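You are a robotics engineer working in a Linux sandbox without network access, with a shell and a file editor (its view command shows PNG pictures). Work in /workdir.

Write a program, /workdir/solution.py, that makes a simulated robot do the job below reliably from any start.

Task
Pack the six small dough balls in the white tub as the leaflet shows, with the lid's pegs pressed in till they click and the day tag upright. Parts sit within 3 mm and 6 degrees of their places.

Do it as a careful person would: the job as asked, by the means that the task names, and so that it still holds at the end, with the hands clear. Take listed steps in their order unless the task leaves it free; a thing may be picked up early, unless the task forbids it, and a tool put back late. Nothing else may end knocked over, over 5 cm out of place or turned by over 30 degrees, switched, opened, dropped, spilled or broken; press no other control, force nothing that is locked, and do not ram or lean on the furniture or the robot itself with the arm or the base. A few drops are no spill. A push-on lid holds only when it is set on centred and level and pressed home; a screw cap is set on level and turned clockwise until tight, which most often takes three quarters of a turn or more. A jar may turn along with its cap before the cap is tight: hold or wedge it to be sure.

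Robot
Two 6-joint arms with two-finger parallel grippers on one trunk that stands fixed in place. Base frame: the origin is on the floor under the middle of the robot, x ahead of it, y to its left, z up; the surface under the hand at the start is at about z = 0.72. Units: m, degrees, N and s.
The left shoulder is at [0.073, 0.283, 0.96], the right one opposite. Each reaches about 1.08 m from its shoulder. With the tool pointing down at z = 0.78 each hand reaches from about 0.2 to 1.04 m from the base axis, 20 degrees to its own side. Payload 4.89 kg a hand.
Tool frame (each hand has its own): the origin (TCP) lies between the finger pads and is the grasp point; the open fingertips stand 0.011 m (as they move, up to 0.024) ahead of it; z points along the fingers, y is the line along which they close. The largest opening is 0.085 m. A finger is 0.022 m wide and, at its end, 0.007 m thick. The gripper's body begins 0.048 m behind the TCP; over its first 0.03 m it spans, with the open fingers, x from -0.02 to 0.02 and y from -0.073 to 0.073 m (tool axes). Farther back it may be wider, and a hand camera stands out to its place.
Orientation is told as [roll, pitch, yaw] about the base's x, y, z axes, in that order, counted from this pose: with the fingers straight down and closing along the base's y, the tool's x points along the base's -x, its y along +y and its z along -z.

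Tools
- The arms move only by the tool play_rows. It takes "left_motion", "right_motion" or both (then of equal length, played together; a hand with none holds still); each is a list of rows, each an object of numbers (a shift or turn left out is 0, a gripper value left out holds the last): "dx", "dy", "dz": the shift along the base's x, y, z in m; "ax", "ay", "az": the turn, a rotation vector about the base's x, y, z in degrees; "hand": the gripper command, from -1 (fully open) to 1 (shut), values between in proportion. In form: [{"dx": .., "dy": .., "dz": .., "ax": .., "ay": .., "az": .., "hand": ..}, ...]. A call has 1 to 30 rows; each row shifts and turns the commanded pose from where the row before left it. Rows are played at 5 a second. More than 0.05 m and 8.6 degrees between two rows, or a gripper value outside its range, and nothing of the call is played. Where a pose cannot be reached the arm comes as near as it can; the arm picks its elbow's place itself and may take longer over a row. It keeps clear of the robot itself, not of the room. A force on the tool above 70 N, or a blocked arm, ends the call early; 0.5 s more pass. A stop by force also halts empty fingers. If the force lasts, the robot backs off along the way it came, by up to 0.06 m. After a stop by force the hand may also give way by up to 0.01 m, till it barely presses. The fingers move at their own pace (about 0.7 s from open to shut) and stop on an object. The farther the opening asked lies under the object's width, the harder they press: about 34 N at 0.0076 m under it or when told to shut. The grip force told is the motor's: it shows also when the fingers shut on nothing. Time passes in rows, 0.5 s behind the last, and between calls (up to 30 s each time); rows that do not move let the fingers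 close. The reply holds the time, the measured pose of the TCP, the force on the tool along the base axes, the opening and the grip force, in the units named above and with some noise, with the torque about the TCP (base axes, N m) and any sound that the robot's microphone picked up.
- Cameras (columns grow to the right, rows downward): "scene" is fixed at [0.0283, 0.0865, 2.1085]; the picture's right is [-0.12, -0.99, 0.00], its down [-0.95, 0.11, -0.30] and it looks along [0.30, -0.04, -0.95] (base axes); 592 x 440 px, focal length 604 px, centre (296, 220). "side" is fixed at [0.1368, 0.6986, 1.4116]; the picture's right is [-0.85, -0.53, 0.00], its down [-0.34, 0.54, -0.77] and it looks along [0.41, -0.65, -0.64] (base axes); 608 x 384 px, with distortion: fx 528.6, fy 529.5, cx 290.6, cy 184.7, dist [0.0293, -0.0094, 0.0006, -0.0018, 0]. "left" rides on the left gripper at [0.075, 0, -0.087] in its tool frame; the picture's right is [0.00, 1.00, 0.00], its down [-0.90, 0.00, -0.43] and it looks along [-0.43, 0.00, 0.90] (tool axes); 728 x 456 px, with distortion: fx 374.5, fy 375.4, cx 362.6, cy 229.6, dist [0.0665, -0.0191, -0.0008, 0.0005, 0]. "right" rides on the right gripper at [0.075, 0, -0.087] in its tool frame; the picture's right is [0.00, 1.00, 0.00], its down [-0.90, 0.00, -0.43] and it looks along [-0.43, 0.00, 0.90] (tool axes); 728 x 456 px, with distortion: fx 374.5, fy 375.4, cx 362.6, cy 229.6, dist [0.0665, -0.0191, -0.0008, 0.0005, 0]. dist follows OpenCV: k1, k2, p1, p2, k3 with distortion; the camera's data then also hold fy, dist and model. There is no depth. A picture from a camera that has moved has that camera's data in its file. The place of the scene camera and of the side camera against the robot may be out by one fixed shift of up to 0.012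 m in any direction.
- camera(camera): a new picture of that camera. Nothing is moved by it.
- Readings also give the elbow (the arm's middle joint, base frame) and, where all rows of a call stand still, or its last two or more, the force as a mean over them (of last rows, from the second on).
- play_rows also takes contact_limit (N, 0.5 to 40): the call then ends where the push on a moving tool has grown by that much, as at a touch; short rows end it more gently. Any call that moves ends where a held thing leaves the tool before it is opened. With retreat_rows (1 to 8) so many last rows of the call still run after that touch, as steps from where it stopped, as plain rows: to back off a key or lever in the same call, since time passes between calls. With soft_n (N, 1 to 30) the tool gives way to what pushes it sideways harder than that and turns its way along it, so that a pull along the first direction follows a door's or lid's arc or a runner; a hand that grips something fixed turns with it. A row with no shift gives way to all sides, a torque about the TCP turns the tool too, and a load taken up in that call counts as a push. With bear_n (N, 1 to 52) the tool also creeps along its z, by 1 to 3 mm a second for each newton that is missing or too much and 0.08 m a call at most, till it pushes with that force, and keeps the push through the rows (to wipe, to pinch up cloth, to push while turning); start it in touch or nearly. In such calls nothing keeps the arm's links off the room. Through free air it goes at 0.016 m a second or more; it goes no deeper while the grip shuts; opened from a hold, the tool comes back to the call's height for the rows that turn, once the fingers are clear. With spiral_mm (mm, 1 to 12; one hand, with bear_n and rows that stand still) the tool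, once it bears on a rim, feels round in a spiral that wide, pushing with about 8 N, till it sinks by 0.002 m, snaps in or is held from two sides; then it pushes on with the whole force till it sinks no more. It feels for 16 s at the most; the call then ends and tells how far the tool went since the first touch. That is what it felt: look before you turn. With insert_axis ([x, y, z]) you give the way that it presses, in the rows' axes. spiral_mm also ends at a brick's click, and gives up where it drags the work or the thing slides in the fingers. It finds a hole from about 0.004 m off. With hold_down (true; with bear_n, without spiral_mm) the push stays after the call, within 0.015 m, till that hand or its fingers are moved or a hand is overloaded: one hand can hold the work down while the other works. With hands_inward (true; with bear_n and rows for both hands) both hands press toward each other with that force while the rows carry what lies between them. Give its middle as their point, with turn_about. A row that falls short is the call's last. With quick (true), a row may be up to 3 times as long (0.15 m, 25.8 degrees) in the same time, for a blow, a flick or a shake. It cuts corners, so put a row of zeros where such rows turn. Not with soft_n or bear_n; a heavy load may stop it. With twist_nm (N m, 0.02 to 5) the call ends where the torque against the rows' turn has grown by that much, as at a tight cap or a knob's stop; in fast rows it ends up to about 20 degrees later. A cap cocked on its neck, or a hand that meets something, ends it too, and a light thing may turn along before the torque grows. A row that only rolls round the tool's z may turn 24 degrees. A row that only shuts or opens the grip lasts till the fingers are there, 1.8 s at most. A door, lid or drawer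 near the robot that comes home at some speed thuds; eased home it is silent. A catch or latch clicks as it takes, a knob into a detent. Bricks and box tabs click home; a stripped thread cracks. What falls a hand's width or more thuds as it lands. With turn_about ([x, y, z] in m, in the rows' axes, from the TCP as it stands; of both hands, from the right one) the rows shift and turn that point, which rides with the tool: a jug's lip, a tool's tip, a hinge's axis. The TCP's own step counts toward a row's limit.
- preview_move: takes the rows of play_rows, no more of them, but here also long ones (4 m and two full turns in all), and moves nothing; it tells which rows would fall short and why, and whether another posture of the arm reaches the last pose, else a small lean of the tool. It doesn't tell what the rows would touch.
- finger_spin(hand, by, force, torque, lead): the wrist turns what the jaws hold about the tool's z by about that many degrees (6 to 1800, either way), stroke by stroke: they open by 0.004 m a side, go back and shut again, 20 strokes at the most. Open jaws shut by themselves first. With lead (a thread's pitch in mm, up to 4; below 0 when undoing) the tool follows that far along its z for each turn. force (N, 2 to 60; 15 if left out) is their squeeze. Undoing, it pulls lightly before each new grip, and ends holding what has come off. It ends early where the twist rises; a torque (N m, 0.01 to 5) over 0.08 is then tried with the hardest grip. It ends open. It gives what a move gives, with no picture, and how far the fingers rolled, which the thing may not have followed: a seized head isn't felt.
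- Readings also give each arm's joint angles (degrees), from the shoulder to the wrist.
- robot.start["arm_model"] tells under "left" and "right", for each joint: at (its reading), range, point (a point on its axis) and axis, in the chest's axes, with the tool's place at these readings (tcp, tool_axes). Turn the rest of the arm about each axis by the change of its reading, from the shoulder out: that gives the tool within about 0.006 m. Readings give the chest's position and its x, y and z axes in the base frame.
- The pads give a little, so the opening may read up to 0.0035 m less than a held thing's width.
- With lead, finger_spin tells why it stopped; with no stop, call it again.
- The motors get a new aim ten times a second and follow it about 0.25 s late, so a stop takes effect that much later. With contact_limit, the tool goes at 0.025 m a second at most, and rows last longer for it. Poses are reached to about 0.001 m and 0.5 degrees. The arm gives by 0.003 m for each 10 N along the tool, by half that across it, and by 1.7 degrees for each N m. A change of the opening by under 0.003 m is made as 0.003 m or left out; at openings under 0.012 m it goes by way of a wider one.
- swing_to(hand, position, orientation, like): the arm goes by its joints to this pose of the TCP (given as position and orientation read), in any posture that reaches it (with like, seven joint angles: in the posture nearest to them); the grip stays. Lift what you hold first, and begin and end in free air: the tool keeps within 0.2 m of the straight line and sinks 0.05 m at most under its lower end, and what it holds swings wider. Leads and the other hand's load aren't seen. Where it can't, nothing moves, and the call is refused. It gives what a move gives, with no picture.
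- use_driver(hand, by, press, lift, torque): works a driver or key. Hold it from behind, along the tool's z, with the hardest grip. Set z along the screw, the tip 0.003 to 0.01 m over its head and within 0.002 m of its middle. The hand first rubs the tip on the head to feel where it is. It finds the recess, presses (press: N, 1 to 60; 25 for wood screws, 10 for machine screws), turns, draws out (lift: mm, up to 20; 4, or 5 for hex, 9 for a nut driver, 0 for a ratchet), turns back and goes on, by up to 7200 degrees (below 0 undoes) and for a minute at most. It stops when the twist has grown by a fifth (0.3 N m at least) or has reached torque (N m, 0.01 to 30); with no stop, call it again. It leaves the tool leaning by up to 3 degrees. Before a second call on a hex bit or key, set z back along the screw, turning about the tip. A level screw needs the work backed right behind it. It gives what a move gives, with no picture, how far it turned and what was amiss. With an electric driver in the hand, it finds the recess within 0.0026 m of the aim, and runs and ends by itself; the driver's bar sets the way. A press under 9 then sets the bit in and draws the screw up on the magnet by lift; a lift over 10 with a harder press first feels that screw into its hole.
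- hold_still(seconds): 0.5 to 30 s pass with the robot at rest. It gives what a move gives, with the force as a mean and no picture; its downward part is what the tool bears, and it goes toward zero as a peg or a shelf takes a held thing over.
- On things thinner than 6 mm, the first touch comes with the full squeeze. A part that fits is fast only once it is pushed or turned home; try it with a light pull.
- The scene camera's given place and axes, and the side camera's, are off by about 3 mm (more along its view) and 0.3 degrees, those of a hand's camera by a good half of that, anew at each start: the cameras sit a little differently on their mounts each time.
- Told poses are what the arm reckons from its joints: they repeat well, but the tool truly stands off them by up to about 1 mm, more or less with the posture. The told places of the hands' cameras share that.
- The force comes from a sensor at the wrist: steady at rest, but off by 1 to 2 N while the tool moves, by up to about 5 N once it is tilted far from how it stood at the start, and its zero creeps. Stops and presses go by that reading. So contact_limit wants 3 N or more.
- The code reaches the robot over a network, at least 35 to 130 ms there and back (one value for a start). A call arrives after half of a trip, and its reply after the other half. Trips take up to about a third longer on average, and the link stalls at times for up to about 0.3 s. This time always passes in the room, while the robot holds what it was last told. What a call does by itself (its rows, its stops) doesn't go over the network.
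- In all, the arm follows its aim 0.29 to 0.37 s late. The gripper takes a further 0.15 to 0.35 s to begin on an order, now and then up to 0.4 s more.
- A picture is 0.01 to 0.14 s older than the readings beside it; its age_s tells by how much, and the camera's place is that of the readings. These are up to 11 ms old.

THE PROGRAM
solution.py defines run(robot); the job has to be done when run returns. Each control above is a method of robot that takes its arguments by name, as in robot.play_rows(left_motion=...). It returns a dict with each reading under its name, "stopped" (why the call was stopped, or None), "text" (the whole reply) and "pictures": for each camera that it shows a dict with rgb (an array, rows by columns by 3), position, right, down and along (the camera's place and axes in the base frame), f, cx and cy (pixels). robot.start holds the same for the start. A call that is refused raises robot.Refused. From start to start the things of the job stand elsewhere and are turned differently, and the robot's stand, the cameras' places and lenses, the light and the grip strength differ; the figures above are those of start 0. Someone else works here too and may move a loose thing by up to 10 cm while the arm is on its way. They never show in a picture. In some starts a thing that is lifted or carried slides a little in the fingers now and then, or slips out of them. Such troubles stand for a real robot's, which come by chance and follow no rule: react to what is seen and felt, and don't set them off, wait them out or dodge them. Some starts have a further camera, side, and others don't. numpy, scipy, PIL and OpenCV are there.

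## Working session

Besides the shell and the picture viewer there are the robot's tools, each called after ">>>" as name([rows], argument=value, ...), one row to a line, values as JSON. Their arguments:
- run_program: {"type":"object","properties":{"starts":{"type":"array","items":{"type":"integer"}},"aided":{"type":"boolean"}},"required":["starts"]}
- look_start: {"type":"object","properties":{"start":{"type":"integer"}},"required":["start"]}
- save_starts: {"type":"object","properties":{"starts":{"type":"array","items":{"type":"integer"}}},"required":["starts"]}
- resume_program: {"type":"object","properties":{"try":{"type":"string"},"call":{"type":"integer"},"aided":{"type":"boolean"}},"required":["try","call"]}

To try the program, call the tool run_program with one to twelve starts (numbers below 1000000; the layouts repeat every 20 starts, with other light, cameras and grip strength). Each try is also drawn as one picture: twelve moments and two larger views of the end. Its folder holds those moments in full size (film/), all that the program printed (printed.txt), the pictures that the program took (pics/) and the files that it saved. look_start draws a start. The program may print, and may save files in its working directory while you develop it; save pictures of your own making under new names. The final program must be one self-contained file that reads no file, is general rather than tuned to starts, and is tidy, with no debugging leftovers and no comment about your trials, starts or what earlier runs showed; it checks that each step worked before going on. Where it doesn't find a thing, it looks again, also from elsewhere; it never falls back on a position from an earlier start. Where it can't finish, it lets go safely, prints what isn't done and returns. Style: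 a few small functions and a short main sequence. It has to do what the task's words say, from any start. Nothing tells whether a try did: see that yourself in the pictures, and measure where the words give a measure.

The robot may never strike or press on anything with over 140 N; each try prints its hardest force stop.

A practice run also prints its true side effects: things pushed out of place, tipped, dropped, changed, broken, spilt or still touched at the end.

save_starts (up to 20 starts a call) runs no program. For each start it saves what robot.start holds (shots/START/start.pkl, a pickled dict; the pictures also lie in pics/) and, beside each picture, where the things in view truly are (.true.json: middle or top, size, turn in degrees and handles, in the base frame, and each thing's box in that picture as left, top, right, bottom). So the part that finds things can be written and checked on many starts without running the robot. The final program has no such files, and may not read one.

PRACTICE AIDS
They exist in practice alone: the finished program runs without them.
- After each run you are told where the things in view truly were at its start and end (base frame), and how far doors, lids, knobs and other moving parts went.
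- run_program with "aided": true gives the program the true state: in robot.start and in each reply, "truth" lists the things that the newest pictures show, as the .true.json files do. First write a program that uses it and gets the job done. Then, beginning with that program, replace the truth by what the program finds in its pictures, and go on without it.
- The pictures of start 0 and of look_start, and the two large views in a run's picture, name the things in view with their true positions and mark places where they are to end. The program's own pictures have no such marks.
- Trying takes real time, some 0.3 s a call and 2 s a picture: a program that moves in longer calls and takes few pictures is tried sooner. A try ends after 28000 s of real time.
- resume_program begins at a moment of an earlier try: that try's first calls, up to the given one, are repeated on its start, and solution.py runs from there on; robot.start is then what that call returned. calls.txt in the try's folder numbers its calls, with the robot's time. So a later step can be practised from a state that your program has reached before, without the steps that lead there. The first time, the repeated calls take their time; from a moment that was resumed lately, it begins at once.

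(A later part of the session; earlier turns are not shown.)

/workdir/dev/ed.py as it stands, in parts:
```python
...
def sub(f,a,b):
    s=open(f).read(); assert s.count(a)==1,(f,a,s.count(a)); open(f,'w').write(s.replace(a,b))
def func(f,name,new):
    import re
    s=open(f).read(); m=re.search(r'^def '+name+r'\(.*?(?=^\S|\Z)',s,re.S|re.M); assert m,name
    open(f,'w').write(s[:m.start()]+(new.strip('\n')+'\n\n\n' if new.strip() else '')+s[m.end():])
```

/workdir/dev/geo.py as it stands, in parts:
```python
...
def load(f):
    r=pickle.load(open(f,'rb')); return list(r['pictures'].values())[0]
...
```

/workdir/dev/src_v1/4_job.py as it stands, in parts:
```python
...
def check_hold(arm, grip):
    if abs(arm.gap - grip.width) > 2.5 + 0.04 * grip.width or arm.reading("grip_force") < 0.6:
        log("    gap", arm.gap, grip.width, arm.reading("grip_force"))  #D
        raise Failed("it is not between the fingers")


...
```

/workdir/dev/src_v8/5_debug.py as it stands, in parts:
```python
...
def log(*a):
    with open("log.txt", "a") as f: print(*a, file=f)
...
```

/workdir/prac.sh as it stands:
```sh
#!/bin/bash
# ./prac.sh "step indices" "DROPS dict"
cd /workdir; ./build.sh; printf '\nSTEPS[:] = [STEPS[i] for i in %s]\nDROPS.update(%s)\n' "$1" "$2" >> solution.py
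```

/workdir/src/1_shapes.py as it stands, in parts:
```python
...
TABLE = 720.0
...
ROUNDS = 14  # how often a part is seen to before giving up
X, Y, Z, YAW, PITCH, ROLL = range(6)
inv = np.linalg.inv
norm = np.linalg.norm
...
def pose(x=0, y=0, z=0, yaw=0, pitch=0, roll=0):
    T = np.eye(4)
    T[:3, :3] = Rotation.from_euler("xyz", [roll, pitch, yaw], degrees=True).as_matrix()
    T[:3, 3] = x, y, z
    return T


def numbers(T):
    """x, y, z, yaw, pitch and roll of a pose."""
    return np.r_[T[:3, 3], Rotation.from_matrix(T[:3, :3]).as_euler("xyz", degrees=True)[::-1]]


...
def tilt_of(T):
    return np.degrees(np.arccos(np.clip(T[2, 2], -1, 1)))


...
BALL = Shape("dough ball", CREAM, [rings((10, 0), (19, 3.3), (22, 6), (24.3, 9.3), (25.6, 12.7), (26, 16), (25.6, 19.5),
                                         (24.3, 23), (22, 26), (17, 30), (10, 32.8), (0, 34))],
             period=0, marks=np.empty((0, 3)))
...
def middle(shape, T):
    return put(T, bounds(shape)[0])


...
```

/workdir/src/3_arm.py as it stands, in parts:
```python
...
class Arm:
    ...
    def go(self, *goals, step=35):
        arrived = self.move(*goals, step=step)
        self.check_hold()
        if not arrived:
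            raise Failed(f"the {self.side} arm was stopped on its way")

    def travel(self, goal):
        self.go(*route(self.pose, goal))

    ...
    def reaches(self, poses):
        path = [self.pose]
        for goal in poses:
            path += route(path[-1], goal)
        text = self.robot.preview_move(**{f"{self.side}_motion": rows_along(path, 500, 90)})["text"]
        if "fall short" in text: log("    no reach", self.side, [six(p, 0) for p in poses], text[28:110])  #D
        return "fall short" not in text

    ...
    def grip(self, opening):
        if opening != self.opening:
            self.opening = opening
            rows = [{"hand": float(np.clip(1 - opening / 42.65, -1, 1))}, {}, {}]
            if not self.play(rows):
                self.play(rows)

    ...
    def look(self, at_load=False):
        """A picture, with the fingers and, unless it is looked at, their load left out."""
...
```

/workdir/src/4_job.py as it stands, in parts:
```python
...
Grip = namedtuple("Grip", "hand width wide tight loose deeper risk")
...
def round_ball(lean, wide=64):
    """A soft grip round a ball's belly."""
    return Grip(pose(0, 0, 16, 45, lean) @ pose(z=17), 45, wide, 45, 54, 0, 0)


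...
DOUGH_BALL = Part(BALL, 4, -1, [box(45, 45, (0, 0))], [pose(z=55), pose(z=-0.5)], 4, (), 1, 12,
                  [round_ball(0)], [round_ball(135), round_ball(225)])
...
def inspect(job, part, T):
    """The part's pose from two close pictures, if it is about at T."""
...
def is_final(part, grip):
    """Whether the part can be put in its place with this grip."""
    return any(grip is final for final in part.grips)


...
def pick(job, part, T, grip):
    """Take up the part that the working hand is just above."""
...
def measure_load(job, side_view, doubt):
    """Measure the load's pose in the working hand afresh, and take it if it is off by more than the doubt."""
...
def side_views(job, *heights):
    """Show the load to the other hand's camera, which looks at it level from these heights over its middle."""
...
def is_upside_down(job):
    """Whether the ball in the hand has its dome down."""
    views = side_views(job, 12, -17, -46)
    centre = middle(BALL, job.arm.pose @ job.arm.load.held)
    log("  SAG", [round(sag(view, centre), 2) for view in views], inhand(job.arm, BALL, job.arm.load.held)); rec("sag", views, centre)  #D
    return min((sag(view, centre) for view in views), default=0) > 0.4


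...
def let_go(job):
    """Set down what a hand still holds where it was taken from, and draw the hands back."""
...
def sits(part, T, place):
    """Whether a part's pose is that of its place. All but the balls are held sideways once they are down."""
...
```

```bash
cd /workdir && cat src/2_vision.py; diff dev/src_v8/4_job.py src/4_job.py | head -400
```

```text
# ---------------------------------------------------------------- seeing

def hull(flat):
    return cv2.convexHull(flat.astype(np.float32), returnPoints=False).ravel()


def camera_pose(picture):
    T = np.eye(4)
    T[:3, :3] = Rotation.from_matrix(np.c_[picture["right"], picture["down"], picture["along"]]).as_matrix()
    T[:3, 3] = np.array(picture["position"]) * 1000
    return T


class View:
    """A picture and its camera. fix corrects the camera's told pose, gains its colour cast.

    blind marks the pixels that are left out, own those of them that the camera's own hand covers.
    """

    def __init__(self, picture, fix=np.eye(4), gains=1):
        self.rgb = np.minimum(np.array(picture["rgb"], float, order="C") * gains, 255).round().astype(np.uint8)
        self.told = camera_pose(picture)
        self.T = self.told @ fix
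        self.f = np.array([picture["f"], picture.get("fy", picture["f"])])
        self.centre = np.array([picture["cx"], picture["cy"]]) - 0.5
        self.dist = picture.get("dist", np.zeros(5))
        self.blind = self.own = np.zeros(self.rgb.shape[:2], np.uint8)
        self.hsv = cv2.cvtColor(cv2.GaussianBlur(self.rgb, (0, 0), 0.7), cv2.COLOR_RGB2HSV).astype(int)
        self.images = {}
        self.heights = None

    def flat(self, points, T=None):
        """Where points would show without the lens, at unit focal length."""
        T = self.T if T is None else T
        local = (points - T[:3, 3]) @ T[:3, :3]
        return local[..., :2] / np.maximum(local[..., 2:], 1)

    def project(self, points, T=None):
        x, y = np.moveaxis(self.flat(points, T), -1, 0)
        k1, k2, p1, p2 = self.dist[:4]
        r2 = np.minimum(x * x + y * y, 2)
        gain = 1 + k1 * r2 + k2 * r2 * r2
        return np.stack([x * gain + 2 * p1 * x * y + p2 * (r2 + 2 * x * x),
                         y * gain + 2 * p2 * x * y + p1 * (r2 + 2 * y * y)], -1) * self.f + self.centre

    def hide(self, solids, T, margin=4):
        """Leave out the pixels that these solids cover."""
        mask = np.zeros_like(self.blind)
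        for solid in solids:
            points = put(T, solid)
            points = points[hull(self.flat(points))]
            rim = np.linspace(points, np.roll(points, -1, 0), 8, axis=1).reshape(-1, 3)
            cv2.fillPoly(mask, [self.project(rim).round().astype(np.int32)], 1)
        self.blind = self.blind | cv2.dilate(mask, np.ones((2 * margin + 1,) * 2, np.uint8))

    def at(self, image, pixels):
        index = np.clip(pixels.round(), 0, np.array(image.shape[1::-1]) - 1).astype(int)
        return image[index[..., 1], index[..., 0]]

    def shows(self, pixels):
        inside = ((pixels > 3) & (pixels < np.array(self.blind.shape[::-1]) - 4)).all(-1)
        return inside & (self.at(self.blind, pixels) == 0)

    def sees(self, points):
        """Which points are in the picture and not behind anything that is known to stand on the table."""
        seen = self.shows(self.project(points))
        return seen if self.heights is None else seen & in_sight(self.heights, self.T[:3, 3], points)

    def mix(self, colour):
        """A picture in which the colour is bright and edges keep their true places."""
        return self.rgb.astype(np.float32) @ np.float32(colour.weights)

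    def mask(self, colour):
        """Which pixels have the colour, in light or shade."""
        hue, saturation, value = np.moveaxis(self.hsv, -1, 0)
        least = colour.saturation[0] * np.minimum((262 - value) / 25 if colour.pale else 1, 1)
        return ((abs(wrap(hue - colour.hue[0], 180)) <= colour.hue[1]) & (value > 35)
                & (saturation >= least) & (saturation <= colour.saturation[1]))

    def image(self, colour, fine=False):
        """The mix (fine) or the mask (from 0 to 1), smoothed."""
        if (colour, fine) not in self.images:
            image = self.mix(colour) if fine else self.mask(colour).astype(np.float32)
            self.images[colour, fine] = cv2.GaussianBlur(image, (0, 0), 0.7)
        return self.images[colour, fine]

    def coloured(self, colour, pixels):
        return self.at(self.image(colour), pixels) > 0.5

    def lined(self, colour, points, ways):
        """From 0 to 1: whether points of an outline have the colour, or glare that may hide it, on their inner side."""
        pixels = self.project(points) - np.array([1.5, 3, 5, 10, 16, 24][:6 if colour.pale else 3])[:, None, None] * ways
        return np.maximum(self.coloured(colour, pixels), 0.7 * self.glare(colour, pixels)).max(0)

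    def glare(self, colour, pixels):
        return colour.pale & (self.at(self.rgb, pixels).min(-1) > 235)


def outline(view, shape, T):
    """Points along the part's outline (own frame), their outward ways in the picture, and which show."""
    points, ways, bodies = [], [], []
    for number, solid in enumerate([*shape.solids, *shape.holes]):
        flat = view.flat(put(T, solid)) * view.f
        corners = hull(flat)
        solid, flat = solid[corners], flat[corners]
        side = np.roll(flat, -1, 0) - flat
        length = np.maximum(norm(side, axis=1), 1e-6)
        way = np.c_[side[:, 1], -side[:, 0]] / length[:, None]
        ends = np.cumsum(length)
        steps = np.linspace(0, ends[-1], int(np.clip(ends[-1] / 2.5, 16, 600)), endpoint=False)
        i = np.searchsorted(ends, steps, side="right")
        share = ((ends[i] - steps) / length[i])[:, None]
        points.append(solid[i] * share + np.roll(solid, -1, 0)[i] * (1 - share))
        ways.append(way[i] if number < len(shape.solids) else -way[i])
        if number < len(shape.solids):
            bodies.append((way, (way * flat).sum(1)))
    outer = sum(len(p) for p in points[:len(bodies)])
    points, ways = np.vstack(points), np.vstack(ways)
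    beside = view.flat(put(T, points)) * view.f + 1.5 * ways
    keep = ~np.any([(beside @ way.T < offset).all(1) for way, offset in bodies], axis=0)
    keep[outer:] = True
    keep &= points[:, 2] > shape.sunk
    return points[keep], ways[keep], view.sees(put(T, points[keep]))


Edges = namedtuple("Edges", "points ways pixels weight offset")


def edges(view, shape, T, reach, fine):
    """The picture's edges within reach (pixels) of the part's outline; where there is none, the weight is 0."""
    points, ways, shown = outline(view, shape, T)
    points, ways = points[shown], ways[shown]
    pixels = view.project(put(T, points))
    steps = np.arange(-reach - 1.5, reach + 1.6, 0.5)
    lines = pixels[:, None] + steps[:, None] * ways[:, None]
    profile = map_coordinates(view.image(shape.colour, fine), [lines[..., 1], lines[..., 0]], order=1, mode="nearest")
    drop, steps = (profile[:, :-4] - profile[:, 4:]) * view.shows(lines)[:, 2:-2], steps[2:-2]
    k = np.clip((drop * (1 - 0.4 * (steps / reach) ** 2)).argmax(1), 1, len(steps) - 2)
    before, peak, after = (drop[np.arange(len(k)), k + d] for d in (-1, 0, 1))
    offset = steps[k] + np.clip(0.25 * (before - after) / np.minimum(before - 2 * peak + after, -1e-3), -0.5, 0.5)
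    weight = np.minimum(peak / (0.1 * view.at(view.hsv, pixels)[:, 2] + 2 if fine else 0.6), 1)
    weight *= (weight > 0.3) & (peak >= np.maximum(before, after)) & (np.minimum(before, after) > 0)
    return Edges(points, ways, pixels + offset[:, None] * ways, weight, offset)


def misfit(view, found, T, camera=None):
    return found.weight * ((view.project(put(T, found.points), camera) - found.pixels) * found.ways).sum(1)


def moved(T, free, by, frame=np.eye(4)):
    """T shifted and turned in the free directions of a frame that is given in T's own."""
    change = np.zeros(6)
    change[list(free)] = by
    return T @ frame @ pose(*change) @ inv(frame)


def fit(views, shape, T, free=None, reach=10, frame=np.eye(4)):
    """Lay the part's outline on the edges in the pictures."""
    free = free or ((X, Y, YAW) if shape.period else (X, Y))
    for r in [r for r in (24, 16, 12, 9, 6, 4, 2.5, 2) if r <= reach]:
        found = [edges(view, shape, T, r, r < 3 or shape.colour.pale) for view in views]

        def residuals(by):
            trial = moved(T, free, by, frame)
            return np.concatenate([misfit(v, f, trial) for v, f in zip(views, found)] + [0.1 * by] * 50)

        best = least_squares(residuals, np.zeros(len(free)), loss="cauchy", f_scale=r / 3, max_nfev=20)
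        T = moved(T, free, best.x, frame)
    return T


def sides(view, shape, T):
    """For each side of the part that shows, from 0 to 1: how well it lies on edges with its colour inside."""
    points, ways, shown = outline(view, shape, T)
    if shown.mean() < 0.25:
        return {}
    centre, values = put(T, shape.solids[0].mean(0)), {}
    slack = 1.2 + 0.6 * view.f[0] / norm(centre - view.T[:3, 3])
    found = [edges(view, shape, T, np.ceil(slack + 1), fine) for fine in (True, shape.colour is WHITE)]
    good = np.max([f.weight * (abs(f.offset) < slack) for f in found], 0)
    good = np.maximum(good * view.lined(shape.colour, put(T, points[shown]), ways[shown]),
                      0.45 * view.glare(shape.colour, found[0].pixels - 3 * ways[shown]))
    for side, axis in enumerate(np.delete(T[:3, :3].T, abs(T[2, :3]).argmax(), 0)):
        way = view.project(centre + axis) - view.project(centre)
        for sign in (1, -1):
            share = np.maximum(sign * ways @ way / norm(way), 0) ** 4
            if share[shown].sum() > max(1.5, 0.15 * share.sum()):
                values[side, sign] = np.average(good, weights=share[shown])
    return values


def filled(view, shape, T):
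    """The share of the part's outline that has its colour inside."""
    points, ways, shown = outline(view, shape, T)
    return (view.lined(shape.colour, put(T, points[shown]), ways[shown]).sum() + 1) / (shown.sum() + 1)


def score(views, shape, T):
    """From 0 to 1: how well the part matches the pictures, above all on its worst side. Each side counts in two."""
    seen, values = [found for view in views if (found := sides(view, shape, T))], []
    for side in (0, 1):
        ends = [sorted(found[side, sign] for found in seen if (side, sign) in found) for sign in (1, -1)]
        values += [np.mean(end[-2:]) for end in ends if end] or [0]
    value = (min(values) + np.mean(values)) / 2 * min(len(seen) / len(views[:2]), 1)
    share = np.median([filled(view, shape, T) for view in views])
    return value if shape.colour.pale else value * np.interp(share, (0.75, 0.88), (0.4, 1))


def likely_places(view, shape, rest, count):
    """Upright poses, at the height rest, where the part's plan stands out in the picture."""
    cell, places, size = 2.0, [], bounds(shape)[1]
    level = TABLE + rest + shape.solids[0][:, 2].mean()
    grid = np.stack(np.meshgrid(np.arange(130, 960, cell), np.arange(-600, 600, cell), [level], indexing="ij"), -1)[:, :, 0]
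    pixels = view.project(grid).astype(np.float32)
    if shape.colour is WHITE:
        image = np.log(view.image(WHITE, fine=True) + 20)
        image = np.tanh(6 * (image - cv2.GaussianBlur(image, (0, 0), 3)))
    else:
        image = view.image(shape.colour)
    image = cv2.remap(image * (1 - view.blind), pixels[..., 0], pixels[..., 1], cv2.INTER_LINEAR)
    radius = norm(size[:2]) / 2
    half = int(radius / cell) + 12
    best, yaws = np.full(image.shape, -1.0), np.zeros(image.shape)
    for yaw in np.arange(-180, 0, min(15, 300 / radius)) if shape.period else [0]:
        plan = np.zeros((2 * half + 1,) * 2, np.uint8)
        for solid in shape.solids:
            flat = put(pose(yaw=yaw), solid)[:, 1::-1] / cell + half
            cv2.fillConvexPoly(plan, (flat[hull(flat)] * 16).astype(np.int32), 1, shift=4)
        band = np.ones((5, 5), np.uint8)
        inner = plan - cv2.erode(plan, band)
        outer = cv2.dilate(plan, band, iterations=1 if shape.colour is WHITE else 3) - plan
        contrast = cv2.filter2D(image, -1, inner / inner.sum() - outer / outer.sum())
        yaws[contrast > best], best = yaw, np.maximum(contrast, best)
    while len(places) < count and best.max() > 0.2:
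        i, j = np.unravel_index(best.argmax(), best.shape)
        places.append(pose(*grid[i, j, :2], TABLE + rest, yaws[i, j]))
        best[(abs(put(inv(places[-1]), grid)[..., :2]) < (max(22, (size[0] - size[1]) / 2), 22)).all(-1)] = 0
    return places


def likely_poses(views, shape, spot, reach, count):
    """Poses within reach of a spot, lying any way, in which the part covers its colour in all the pictures."""
    random = np.random.default_rng(0)
    centre, size = bounds(shape)
    body, images = 0.94 * (scatter(shape, 30) - centre), []
    for view in views:
        mask = view.mask(shape.colour).astype(np.uint8)
        broad = np.ones((int(1.5 * np.median(size) * view.f[0] / (view.T[2, 3] - TABLE - 50)),) * 2, np.uint8)
        other = view.blind | cv2.dilate(cv2.erode(mask, broad), broad, iterations=2) & mask
        images.append(cv2.GaussianBlur((2.0 * mask - 1) * (1 - other), (0, 0), 1))

    def colour_at(points):
        pixels = [view.project(points) for view in views]
        return np.array([view.at(image, p) * view.shows(p) for view, image, p in zip(views, images, pixels)])

    def worth(trials, spread):
        turns = Rotation.from_euler("ZYX", trials[:, 3:], degrees=True).as_matrix()
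        points = trials[:, None, :3] + body @ turns.transpose(0, 2, 1)
        rays = np.array([((view.T[:3, 3] - trials[:, :3])[:, None] @ turns)[:, 0] for view in views])
        area = abs(rays) @ (size.min() / size) * 300 ** 2 / norm(rays, axis=-1) ** 3
        cover = colour_at(points).mean(-1)
        return (cover * (spread + area * (cover > 0))).mean(0) - 0.1 * np.maximum(TABLE - points[..., 2].min(1), 0)

    space = random.uniform((-reach, -reach, 0), (reach, reach, 90), (200000, 3)) + (*spot, TABLE)
    seen = colour_at(space)
    space = space[(seen.min(0) > -0.3) & (seen.sum(0) > 1.2) & (above(views[0].heights, space) > -5)]
    if not len(space):
        return []
    trials = np.c_[random.choice(space, 8000), random.uniform((-90, -30, -180), (90, 30, 180), (8000, 3))]
    for spread in np.geomspace(1, 0.1, 14):
        trials = trials[np.argsort(-worth(trials, spread))]
        niches = (trials[:, [X, Y, YAW, ROLL]] + (0, 0, 0, 45)) // (20, 20, 45, 90)
        best = trials[np.sort(np.unique(niches, axis=0, return_index=True)[1])[:int(count + 60 * spread)]]
        scale = spread * np.r_[[size.max() / 20 + 3] * 3, 6, 6, 25] * random.random((30, len(best), 1))
        trials = np.vstack([best, *(best + scale * random.normal(size=scale.shape))])
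    return [pose(*b) @ pose(*-centre) for b in best[:count]]


def right_way_up(views, shape, T):
    """The pose, turned in the part's plane so that its marks lie where its colour is seen to be lacking."""
    if shape.marks is None:
        return T

    def lacking(P):
        marks = put(P, shape.marks)
        return sum((view.sees(marks) & ~view.coloured(shape.colour, view.project(marks))).sum() for view in views)

    centre, size = bounds(shape)
    turns = range(0, 360, 90 if size[0] < size[2] else 180)
    return max((moved(T, [PITCH], [by], pose(*centre)) for by in turns), key=lambda P: lacking(P) + P[2, 2])


def sag(view, centre):
    """How far the middle of a ball's underside hangs in a level view: its flat foot doesn't, its dome does."""
    across = np.cross(centre - view.T[:3, 3], (0, 0, 1))
    x, depth = np.linspace(-1, 1, 41), np.arange(11, 25, 0.1)
    pixels = view.project(centre + 10 * x[:, None, None] * across / norm(across) - np.outer(depth, (0, 0, 1)))
    profile = map_coordinates(view.image(CREAM, fine=True), [pixels[..., 1], pixels[..., 0]], order=1)
    edge = depth[5:-5][(profile[:, :-10] - profile[:, 10:]).argmax(1)]
    curve = least_squares(lambda c: np.polyval(c, x) - edge, [0, 0, np.median(edge)], loss="cauchy", f_scale=0.2)
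    return abs(curve.x[0])


def calibrate(views, shape, T):
    """The hand camera's true seat (as a fix) and the part's pose, from views from several sides."""
    fix = np.eye(4)
    poses = [fit([view], shape, T, reach=16) for view in views]
    for _ in range(2):
        found = [edges(view, shape, P, 2.5, True) for view, P in zip(views, poses)]

        def residuals(by):
            fix, P = pose(*by[:6]), moved(T, (X, Y, YAW), by[6:])
            return np.concatenate([misfit(v, f, P, v.told @ fix) for v, f in zip(views, found)]
                                  + [by[:6] * (0.05, 0.05, 0.05, 0.5, 0.5, 0.5)] * 20)

        best = least_squares(residuals, np.zeros(9), loss="soft_l1", f_scale=0.4).x
        fix, T = pose(*best[:6]), moved(T, (X, Y, YAW), best[6:])
        for view in views:
            view.T = view.told @ fix
        poses = [T] * len(views)
    return fix, T


def white_gains(views, T):
    """The gains that make the inside of the tub white."""
    floor = put(T, np.array(list(itertools.product(range(-100, 101, 5), range(-65, 66, 5), [4]))))
    colours = np.vstack([v.at(v.rgb, pixels[v.shows(pixels)]) for v in views for pixels in [v.project(floor)]])
    colours = colours[(colours.max(1) <= max(245, colours.max(1).min())) & (colours.min(1) > 0)]
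    white = np.median(colours / colours.mean(1, keepdims=True), 0)
    return white.max() / white


32a33,37
> def round_ball(lean, wide=64):
>     """A soft grip round a ball's belly."""
>     return Grip(pose(0, 0, 16, 45, lean) @ pose(z=17), 45, wide, 45, 54, 0, 0)
> 
> 
54c59
<                   [Grip(pose(0, 0, 33, 45), 45, 64, 45, 54, 0, 0)], [])
---
>                   [round_ball(0)], [round_ball(135), round_ball(225)])
63c68
<                by_sides(11, 40) + by_faces((0,), 11, (-110, -90, -70, 70, 90, 110)) + by_faces((0,), 18, (180,)))
---
>                by_sides(11, 40) + by_faces((0,), 11, (-110, -90, -70, 70, 90, 110)))
111c116,117
<         self.ball_fell = False
---
>         self.first_seen = {}  # for each kind of part, a pose outside the tub
>         self.ball_fell, self.laid = False, []  # laid: the places in which a part was put by hand
410,417c416,422
<     if part is DOUGH_BALL:  # it need not be taken level
<         ways = [(part.grips[0], pose(*middle(BALL, T), yaw, lean) @ pose(0, 0, -17, -45), 3 * lean)
<                 for yaw in range(0, 360, 15) for lean in (0, 7, 15)]
<     else:
<         if not part.shape.period:
<             T = T @ pose(yaw=np.degrees(np.arctan2(-T[2, 0], T[2, 1]))) if tilt_of(T) > 10 else pose(*T[:3, 3])
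<         ways = [(grip, T @ twin, 0) for grip in part.grips + part.pickups for twin in twins(part.shape, 15)]
<     return ((grip, P, risk + grip.risk) for grip, P, risk in ways
---
>     if not part.shape.period:
>         T = T @ pose(yaw=np.degrees(np.arctan2(-T[2, 0], T[2, 1]))) if tilt_of(T) > 10 else pose(*T[:3, 3])
>     ways = [(grip, T @ twin) for grip in part.grips + part.pickups for twin in twins(part.shape, 15)]
>     if part is DOUGH_BALL:  # it need not be taken square
>         ways += [(part.grips[0], pose(*middle(BALL, T), yaw, lean) @ pose(0, 0, -17, -45))
>                  for yaw in range(0, 360, 15) for lean in (0, 7, 15)]
>     return ((grip, P, grip.risk + 3 * tilt_of(inv(T) @ P)) for grip, P in ways
504,505c509,510
< def pick(job, part, T, grip):
<     """Take the part up, after a last look from just above it."""
---
> def last_look(job, part, T, grip):
>     """Go just above the part, and measure its pose once more."""
507d511
<     job.missed.append(T @ grip.hand)
517c521,526
<     hand = seen @ grip.hand
---
>     return seen
> 
> 
> def pick(job, part, T, grip):
>     """Take up the part that the working hand is just above."""
>     arm, hand = job.arm, T @ grip.hand
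528c537
<     arm.load = Load(part, grip, inv(grip.hand @ pose(offset[X], 0, offset[Z])), seen)
---
>     arm.load = Load(part, grip, inv(grip.hand @ pose(offset[X], 0, offset[Z])), T)
530c539
<     job.missed.pop()
---
>     del job.missed[-1:]
552,555c561,564
< def check_slide(job):
<     """Show the load to the other hand's camera, which looks at it level, to see whether it has slid."""
<     arm, other = job.arm, job.other
<     arm.travel(pose(*job.tub[:2, 3], TABLE + 180, 0, numbers(arm.pose)[PITCH]))
---
> def side_views(job, *heights):
>     """Show the load to the other hand's camera, which looks at it level from these heights over its middle."""
>     arm, other, views = job.arm, job.other, []
>     arm.travel(pose(*job.tub[:2, 3], TABLE + 180, 0, numbers(arm.load.grip.hand)[PITCH]))
557,558c566,567
<     beside = pose(*point, -90 * other.sign) @ pose(-150, 0, 54, 0, -65)
<     if other.reaches([beside]):
---
>     poses = [pose(*point, -90 * other.sign) @ pose(-150, 0, 31 + height, 0, -65) for height in heights]
>     if other.reaches(poses):
560,561c569,571
<         other.travel(beside)
<         view = other.look()
---
>         for T in poses:
>             other.travel(T)
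>             views.append(other.look())
563c573,582
<         measure_load(job, view, 2)
---
>     arm.check_hold()
>     return views
> 
> 
> def is_upside_down(job):
>     """Whether the ball in the hand has its dome down."""
>     views = side_views(job, 12, -17, -46)
>     centre = middle(BALL, job.arm.pose @ job.arm.load.held)
>     log("  SAG", [round(sag(view, centre), 2) for view in views], inhand(job.arm, BALL, job.arm.load.held)); rec("sag", views, centre)  #D
>     return min((sag(view, centre) for view in views), default=0) > 0.4
585c604
<     taker.grip(grip.tight)
---
>     taker.close_on(grip.tight)
609a629
>             job.laid.append(place)
612c632,633
<         check_slide(job)
---
>         for view in side_views(job, 23):
>             measure_load(job, view, 2)
617c638
<     """Nudge a ball to the middle of its cell, with a light pinch along each diagonal."""
---
>     """Nudge a ball to the middle of its cell, with a light pinch along each diagonal. Returns the last of them."""
629a651
>     return hand
681c703
<     return off < 2.6 and (turn if part.shape.period else abs(wrap(tilt_of(T), 180))) < 6
---
>     return off < 2.6 and (turn if part.shape.period else tilt_of(T)) < 6
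684,685c706,707
< def carry(job, part, place, grip, T, yaw):
<     """Take the part and put it in a place, which is measured by the arm that does so. Tells whether it clicked."""
---
> def take(job, part, grip, T, yaw):
>     """Take the part so that it can be put in its place, which is measured by the arm that will do so."""
688c710,711
<     pick(job, part, T, grip)
---
>     job.missed.append(T @ grip.hand)
>     pick(job, part, last_look(job, part, T, grip), grip)
692c715,722
<     return put_in(job, place)
---
> 
> 
> def set_aside(job, upside_down=False):
>     """Set the held ball down where the first one lay, so as to take it anew. Returns its pose as then seen."""
>     job.arm.load = job.arm.load._replace(origin=pose(*middle(BALL, job.first_seen[BALL.name]) - (0, 0, 17)))
>     let_go(job)
>     T = inspect(job, *job.loose.pop())
>     return T @ pose(0, 0, 32, 0, 180) if upside_down and T is not None else T
698a729,739
> def check_unclicked(job, part, place):
>     """The pose of a part that was put in without a click. A peg is first given another push."""
>     if part.push:  # that may have shifted the tub
>         check_tub(job, 0)
>     T = inspect(job, part, job.tub @ place)
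>     if part is LOCKING_PEG and T is not None and apart(T, job.tub @ place) < 3 and tilt_of(T) < 15:
>         tamp(job, part, T)
>         return inspect(job, part, job.tub @ place)
>     return T
> 
> 
702,705c743,748
<     in_cell = part is DOUGH_BALL and norm(off[:2]) < 35 and off[2] < 17
<     if in_cell:
<         coax(job, T, place)
<         return inspect(job, part, job.tub @ place)
---
>     if part is DOUGH_BALL and norm(off[:2]) < 35 and off[2] < 17:
>         diagonal = coax(job, T, place)
>         if norm(off[:2]) > 2:
>             return inspect(job, part, job.tub @ place)
>         pick(job, part, diagonal @ pose(yaw=-45), round_ball(0, wide=53))
>         return set_aside(job)
707,715c750,755
<         if carry(job, part, place, *choice):
<             return job.tub @ place
<         if part.push:  # that may have shifted the tub
<             check_tub(job, 0)
<         T = inspect(job, part, job.tub @ place)
<         if part is LOCKING_PEG and T is not None and apart(T, job.tub @ place) < 3 and tilt_of(T) < 15:
<             tamp(job, part, T)
<             T = inspect(job, part, job.tub @ place)
<         return T
---
>         grip, P, yaw = choice
>         take(job, part, grip, P, yaw)
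>         if part is DOUGH_BALL and job.ball_fell and is_final(part, grip):
>             if (askew := tilt_of(inv(T) @ P) > 10) or is_upside_down(job):
>                 return set_aside(job, upside_down=not askew)
>         return job.tub @ place if put_in(job, place) else check_unclicked(job, part, place)
739c779,780
<     T = first = find(job, part)
---
>     T = find(job, part)
>     first = job.first_seen.setdefault(part.shape.name, T)
744c785,786
<         if sits(part, T, job.tub @ place):
---
>         tumbled = part is DOUGH_BALL and not any(place is laid for laid in job.laid)  # it may be upside down
>         if sits(part, T, job.tub @ place) and not tumbled:
```

```bash
cd /workdir && cp -r src dev/src_v9 && ls runs/036_start231 && cat lg.sh lg2.sh dev/ed.py && ls runs | awk -F_ '{print $1}' | uniq -c | tr '\n' ' '
```

```text
calls.txt
film
film.png
log.txt
pics
printed.txt
rec.pkl
solution.py
states.pkl
#!/bin/bash
# ./lg.sh RUN_DIR [tail]
grep -v "ranked\|  tub \|no reach\|weight\|fallen:\|felt\|force on the tool changed\|calibrated" /workdir/runs/$1/log.txt | sed 's/true-seen/ts/; s/it is not between the fingers/not held/' | tail -${2:-60} | cut -c1-${3:-150}
#!/bin/bash
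# ./lg2.sh RUN FROM_PATTERN [head] [width]
grep -v "ranked\|  tub \|no reach\|weight\|fallen:\|force on the tool changed\|calibrated\|SURVEY" /workdir/runs/$1/log.txt | sed -n "/$2/,\$p" | sed 's/true-seen/ts/; s/it is not between the fingers/not held/; s/the held thing left the tool; the comman/SLIP/; s/it sank and bears again, or is held fro/sank/' | uniq | head -${3:-60} | cut -c1-${4:-140}
S,V,A,J,D=['/workdir/src/'+n for n in('1_shapes.py','2_vision.py','3_arm.py','4_job.py','5_debug.py')]
def sub(f,a,b):
    s=open(f).read(); assert s.count(a)==1,(f,a,s.count(a)); open(f,'w').write(s.replace(a,b))
def func(f,name,new):
    import re
    s=open(f).read(); m=re.search(r'^def '+name+r'\(.*?(?=^\S|\Z)',s,re.S|re.M); assert m,name
    open(f,'w').write(s[:m.start()]+(new.strip('\n')+'\n\n\n' if new.strip() else '')+s[m.end():])
      1 002       1 003       1 004       1 005       1 006       2 007       1 008       2 009       1 010       4 011       1 012       1 013       1 014       1 015       1 016       1 017       1 018       2 019       1 020       8 021      12 022       4 023       4 024      12 025       8 026       3 027       2 028       1 029       1 030       1 031      10 032      10 033       8 034       6 035       6 036 
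```

```bash
cd /workdir && for d in runs/02[1-7]_* runs/03[2-5]_*; do [ -f $d/log.txt ] || continue; python - "$d" <<'E'
import sys,re
d=sys.argv[1]; L=open(d+'/log.txt').read().split('\n'); step=None; prac=False
for i,l in enumerate(L):
    if l.startswith('STEP'): step=l[5:15]
    if l.startswith('PRACTICE'): prac=True
    if l.startswith('FAILED'):
        if step and step.startswith('dough') and not prac:
            nxt=[x for x in L[i:i+80] if 'inspect dough' in x][:1]
            print(d[5:], l[7:32], l.split('|')[-1][:32] if '|' in l else '', '=>', nxt[0][21:120] if nxt else None)
        prac=False
E
done
```

```text
021_start13 it is not between the fin  since grasp 1.5 s 20 mm => [426.1 213.4 724 0.2 0 0] level 3.9 [0.8  0.75] | true-seen [ 0.9 -0.4  0. ] tilt 0
021_start13 it is not where it was [4  => [358.5 172.3 757.4 55.8 6.5 177.6] FREE 65.7 [0.02 0.65] | true-seen [ 1.  -0.3  0.5] tilt 0
021_start6 it is not between the fin  since grasp 2.2 s 20 mm => [572.1 186.6 724 0 0 0] level 3.1 [0.95 0.75] | true-seen [-0.1  0.4  0. ] tilt 0
021_start6 it is not between the fin  since grasp 7.2 s 258 mm => [651.2 147.7 726.7 0.1 -5.3 -5.8] FREE 6.2 [0.62 0.94] | true-seen [0.4 0.6 0.4] tilt 11
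021_start9 it is not between the fin  since grasp 4.5 s 28 mm => [461.4 211.1 724 0 0 0] level 2.9 [0.5 0.5] | true-seen [-0.4 -0.1  0. ] tilt 0
022_start15 it is not where it was [3  => [456.4 305.8 724 0 0 0] level 2.3 [0.97 0.95] | true-seen [-0.4  0.2  0. ] tilt 0
022_start3 it is not between the fin  since grasp 2.2 s 20 mm => [516.7 261.6 719.4 74.7 -28.1 9.7] FREE 8.7 [0.41 0.41] | true-seen [-2.4 -1.2  6.8] tilt 0
022_start3 it is not in its place [5  => [529.1 93.9 728.8 0.5 9.5 7.5] FREE 9.9 [0.42 0.63] | true-seen [ 1.   0.3 -1.4] tilt 144
022_start3 it is not between the fin  since grasp 1.1 s 16 mm => [539.9 202.5 727.2 -1 -6.7 20.6] FREE 12.2 [0.48 0.87] | true-seen [ 0.   0.4 -0. ] tilt 29
022_start3 it is not between the fin  since grasp 1.2 s 19 mm => [539.4 202.1 726.8 -0.7 -6.3 18.6] FREE 11.1 [0.46 0.83] | true-seen [0.4 0.3 0.2] tilt 28
024_start15 it is not between the fin  since grasp 1.9 s 19 mm => [558.4 -44.6 761.5 6.7 -1 -175.3] FREE 0.98 | true-seen [ 0.5  1.2 -3.5] tilt 180
024_start15 the left arm was stopped   since grasp 10.3 s 180 mm => [563.6 -35.2 759.2 -82.5 0 180] FREE 0.94 | true-seen [ 0.4  0.2 -1.2] tilt 180
024_start15 the other hand can't get   since grasp 27.5 s 187 mm => [564.7 -37.6 759 -76.5 0 180] FREE 0.95 | true-seen [ 0.3  0.6 -1. ] tilt 180
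024_start15 the hands can't meet [471  since grasp 33.7 s 196 mm => [531.8 -43.6 749.1 -94 3 -90] FREE 0.79 | true-seen [ 1.3  0.8 -1.1] tilt 107
024_start15 the hands can't meet [478  since grasp 25.0 s 239 mm => [547.3 -36 747.8 -87.7 23.8 -90] FREE 0.8 | true-seen [-0.3  0.3 -0.8] tilt 107
024_start15 something is in the finge  => [582.6 -35.9 748 88.8 6.7 -90] FREE 0.79 | true-seen [-0.6  0.6 -1. ] tilt 107
024_start15 something is in the finge  => [581.5 -36.7 748.2 89.5 10.7 -90] FREE 0.76 | true-seen [-0.5  0.6 -1.2] tilt 107
024_start17 the left arm was stopped   since grasp 9.6 s 126 mm => [490.6 242.6 762.2 0 -5 -180] FREE 1.0 | true-seen [-0.1  0.4 -0.3] tilt 0
024_start17 the right arm was stopped  since grasp 21.1 s 306 mm => [495.8 237.6 762.4 -16.5 -4 -178.9] FREE 0.99 | true-seen [ 1.   0.4 -0.5] tilt 0
024_start17 the left arm was stopped   since grasp 11.1 s 293 mm => [497 237.6 760.7 -16.3 0 180] FREE 0.98 | true-seen [0.  0.4 1.3] tilt 0
024_start17 the left arm was stopped   since grasp 12.0 s 294 mm => [497.8 238.9 760.8 8.4 0 180] FREE 0.98 | true-seen [0.2 0.1 1.2] tilt 0
024_start17 the left arm was stopped   since grasp 11.0 s 294 mm => [499.7 246.3 761.6 87.3 8.6 180] FREE 1.0 | true-seen [ 0.4  0.2 -0.8] tilt 13
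024_start17 the left arm was stopped   since grasp 12.0 s 128 mm => [440.4 225.8 720.7 75.9 0 0] FREE 0.99 | true-seen [ 0.6  0.2 -0.7] tilt 0
024_start17 it doesn't go in [543 39   since grasp 94.3 s 1434 mm => [439.6 225.2 720.7 -60 0 0] level 0.98 | true-seen [ 0.4 -0.2 -0.7] tilt 0
024_start17 it doesn't go in [543 38   since grasp 92.0 s 1434 mm => [437.8 226.2 720.7 -60 0 0] level 0.97 | true-seen [ 0.2 -0.2 -0.7] tilt 0
024_start17 it doesn't go in [542 38   since grasp 91.4 s 1399 mm => [437.9 226.2 720.7 -60 0 0] level 0.97 | true-seen [ 0.1 -0.2 -0.7] tilt 0
024_start17 it doesn't go in [543 38   since grasp 93.5 s 1476 mm => [440 226.3 720.7 -60 0 0] level 0.98 | true-seen [-0.  -0.3 -0.7] tilt 0
024_start17 it doesn't go in [542 38   since grasp 91.9 s 1431 mm => [439.3 226.6 720.7 -60 0 0] level 0.96 | true-seen [ 0.7 -0.6 -0.7] tilt 0
024_start17 it doesn't go in [543 39   since grasp 91.2 s 1401 mm => [438.9 227.3 720.7 -60 0 0] level 0.99 | true-seen [ 0.1 -0.3 -0.7] tilt 0
024_start17 it doesn't go in [543 38   since grasp 91.0 s 1404 mm => [440.1 226.6 717.4 20 0 0] FREE 0.93 | true-seen [-0.1  0.4  2.6] tilt 0
024_start17 it is not between the fin  since grasp 78.5 s 1384 mm => [453.5 321.5 724 0 0 0] level 0.93 | true-seen [0.5 0.5 0. ] tilt 0
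024_start17 it is not between the fin  since grasp 75.6 s 1375 mm => [477.9 58.2 794 -81.2 -34.2 -137.5] FREE 0.89 | true-seen [ 0.6 -0.  -0.7] tilt 60
024_start17 the right arm was stopped  since grasp 2281.4 s 30047 mm => [487.7 64.6 789.6 62 22.8 140.9] FREE 0.81 | true-seen [-0.7 -0.1 -0.5] tilt 128
024_start17 it doesn't go in [542 38   since grasp 225.8 s 2778 mm => [494.4 65.5 794.7 -67.5 -11.9 171.8] FREE 0.91 | true-seen [0.5 0.6 0.7] tilt 21
024_start17 it doesn't go in [543 38   since grasp 304.2 s 5834 mm => [496.4 62.9 792.7 68.5 6.9 -176.9] FREE 0.97 | true-seen [-0.8 -0.3 -0.9] tilt 167
024_start18 the right arm was stopped  since grasp 20.2 s 183 mm => [776.5 87 721 75.6 0 0] FREE 1.0 | true-seen [ 0.5 -0.  -1. ] tilt 180
024_start18 it is not between the fin  since grasp 1.8 s 20 mm => [529.4 203.8 724 0 0 0] level 0.9 | true-seen [0.6 0.2 0. ] tilt 0
024_start18 the right arm was stopped  since grasp 19.1 s 188 mm => [776.2 87.1 724 0 0 0] level 0.89 | true-seen [ 0.8 -0.1 -4. ] tilt 180
025_start41 it is not where it was [5  => [630.4 205.2 724 0 0 0] level 0.94 | true-seen [-0.4 -0.2  0. ] tilt 0
025_start48 it is not where it was [4  => [564 225.4 757.1 -85.3 0 -180] FREE 0.97 | true-seen [ 0.  -0.4  0.9] tilt 0
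025_start48 it is not between the fin  since grasp 1.9 s 19 mm => [564.1 221.6 724 0 0 0] level 0.9 | true-seen [-0.1 -0.6  0. ] tilt 0
025_start49 it is not where it was [3  => [368.1 126.6 724 0 0 0] level 0.97 | true-seen [-0.1  0.4  0. ] tilt 0
025_start50 it is not between the fin  since grasp 0.9 s 12 mm => [487.2 243.3 724 0 0 0] level 0.63 | true-seen [-0.2 -0.3  0. ] tilt 0
025_start50 it is not between the fin  since grasp 6.9 s 250 mm => [412.3 151.4 720.6 69.6 0 0] FREE 0.86 | true-seen [ 0.7  0.6 -0.6] tilt 0
025_start50 it is stuck [413 152 808   => [409.5 156.1 720.4 0.2 0 0] FREE 0.91 | true-seen [ 0.5 -0.1 -0.4] tilt 0
025_start50 it is stuck [409 156 800   => [409.7 160.4 752.7 84.1 0 180] FREE 0.84 | true-seen [ 0.3 -0.4  1.3] tilt 0
025_start50 it is stuck [410 160 797   => [409.5 163.9 720.5 0.2 0 0] FREE 0.89 | true-seen [ 0.5  0.1 -0.5] tilt 0
025_start50 it is stuck [409 164 804   => [409.6 169.7 720.3 0.3 0 0] FREE 0.77 | true-seen [ 0.4 -0.7 -0.3] tilt 0
025_start50 it is stuck [410 170 805   => [408.9 173.7 752.8 42.2 0 180] FREE 0.81 | true-seen [0.1 0.3 1.2] tilt 0
025_start50 it is stuck [409 173 794   => [408.8 178.1 752.9 72.3 0 180] FREE 0.79 | true-seen [ 1.2 -0.1  1.1] tilt 0
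025_start51 it is not between the fin  since grasp 2.3 s 20 mm => [797.5 251 725.3 -1.1 0 0] FREE 0.5 | true-seen [-90.5 -23.   -1.3] tilt 0
025_start51 it is not where it was [7  => [707 227.7 724 0 0 0] level 0.98 | true-seen [-0.   0.3  0. ] tilt 0
025_start53 it is not where it was [4  => [360.7 164 724 0 0 0] level 0.91 | true-seen [ 0.3 -0.   0. ] tilt 0
025_start53 it is not between the fin  since grasp 4.3 s 28 mm => [347.7 226.5 724 0 0 0] level 0.97 | true-seen [0.3 0.5 0. ] tilt 0
034_start200 it is not where it was [3  => [534.7 253.1 756.2 73.3 0 180] FREE 0.96 | true-seen [-0.7 -0.1  1.8] tilt 0
034_start201 the left arm was stopped   since grasp 0.6 s 5 mm => [490 175.3 724 0 0 0] level 0.95 | true-seen [0.  0.7 0. ] tilt 0
034_start212 it is not between the fin  since grasp 1.7 s 20 mm => [334.8 309.7 724 0 0 0] level 0.95 | true-seen [0.2 0.3 0. ] tilt 0
034_start213 it is not between the fin  since grasp 1.1 s 18 mm => [426.8 212.6 724 0 0 0] level 0.95 | true-seen [0.2 0.4 0. ] tilt 0
```

```bash
cd /workdir && python - <<'E'
exec(open('dev/ed.py').read())
func(V,'sag','')
func(J,'is_upside_down','')
func(J,'round_ball','')
sub(J,"[round_ball(0)], [round_ball(135), round_ball(225)])","[Grip(pose(0, 0, 33, 45), 45, 64, 45, 54, 0, 0)], [])")
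func(J,'side_views','''
def check_slide(job):
    """Show the load to the other hand's camera, which looks at it level, to see whether it has slid."""
    arm, other = job.arm, job.other
    arm.travel(pose(*job.tub[:2, 3], TABLE + 180, 0, numbers(arm.load.grip.hand)[PITCH]))
    point = middle(arm.load.part.shape, arm.pose @ arm.load.held)
    beside = pose(*point, -90 * other.sign) @ pose(-150, 0, 54, 0, -65)
    if other.reaches([beside]):
        other.grip(85)
        other.travel(beside)
        view = other.look()
        other.go(other.home)
        arm.check_hold()
        measure_load(job, view, 2)
''')
sub(J,'''        for view in side_views(job, 23):
            measure_load(job, view, 2)
''','''        check_slide(job)
''')
sub(J,"            job.laid.append(place)\n","")
sub(J,"        self.ball_fell, self.laid = False, []  # laid: the places in which a part was put by hand\n","        self.ball_fell = False\n")
sub(J,'''        tumbled = part is DOUGH_BALL and not any(place is laid for laid in job.laid)  # it may be upside down
        if sits(part, T, job.tub @ place) and not tumbled:''','''        if sits(part, T, job.tub @ place):''')
sub(J,"for yaw in range(0, 360, 15) for lean in (0, 7, 15)]","for yaw in range(0, 360, 15) for lean in (0, 7, 15, 30, 45)]")
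func(J,'set_aside','''
def set_aside(job):
    """Set the held ball down where the first one lay, so as to take it anew. Returns its pose as then seen."""
    job.arm.load = job.arm.load._replace(origin=pose(*middle(BALL, job.first_seen[BALL.name]) - (0, 0, 17)))
    let_go(job)
    return inspect(job, *job.loose.pop())
''')
sub(J,'''        if norm(off[:2]) > 2:
            return inspect(job, part, job.tub @ place)
        pick(job, part, diagonal @ pose(yaw=-45), round_ball(0, wide=53))
''','''        if norm(off[:2]) > 2 or tilt_of(T) < ROLLS_BACK:
            return inspect(job, part, job.tub @ place)
        pick(job, part, diagonal @ pose(yaw=-45), part.grips[0]._replace(wide=53))
''')
sub(J,'''        if part is DOUGH_BALL and job.ball_fell and is_final(part, grip):
            if (askew := tilt_of(inv(T) @ P) > 10) or is_upside_down(job):
                return set_aside(job, upside_down=not askew)
''','''        if part is DOUGH_BALL and tilt_of(inv(T) @ P) > ROLLS_BACK:
            return set_aside(job)
''')
sub(J,"    return off < 2.6 and (turn if part.shape.period else tilt_of(T)) < 6","    return off < 2.6 and (turn if part.shape.period else tilt_of(T)) < (ROLLS_BACK if part is DOUGH_BALL else 6)")
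sub(S,"X, Y, Z, YAW, PITCH, ROLL = range(6)\n","ROLLS_BACK = 15  # the tilt from which a free ball rolls upright by itself\nX, Y, Z, YAW, PITCH, ROLL = range(6)\n")
E
grep -n "first_seen\|ball_fell\|def let_go" -A0 src/4_job.py; ./prac.sh "range(10)" '{"dough ball":(0.5,1),"seed":11,"when":(5.5,10.5)}'
```

```text
111:        self.first_seen = {}  # for each kind of part, a pose outside the tub
112:        self.ball_fell = False
--
662:def let_go(job):
--
703:    job.arm.load = job.arm.load._replace(origin=pose(*middle(BALL, job.first_seen[BALL.name]) - (0, 0, 17)))
--
748:    job.ball_fell |= part is DOUGH_BALL
--
762:    first = job.first_seen.setdefault(part.shape.name, T)
--
800:            if job.ball_fell and job.todo[0][0] is TUB_LID:
1550 solution.py
```

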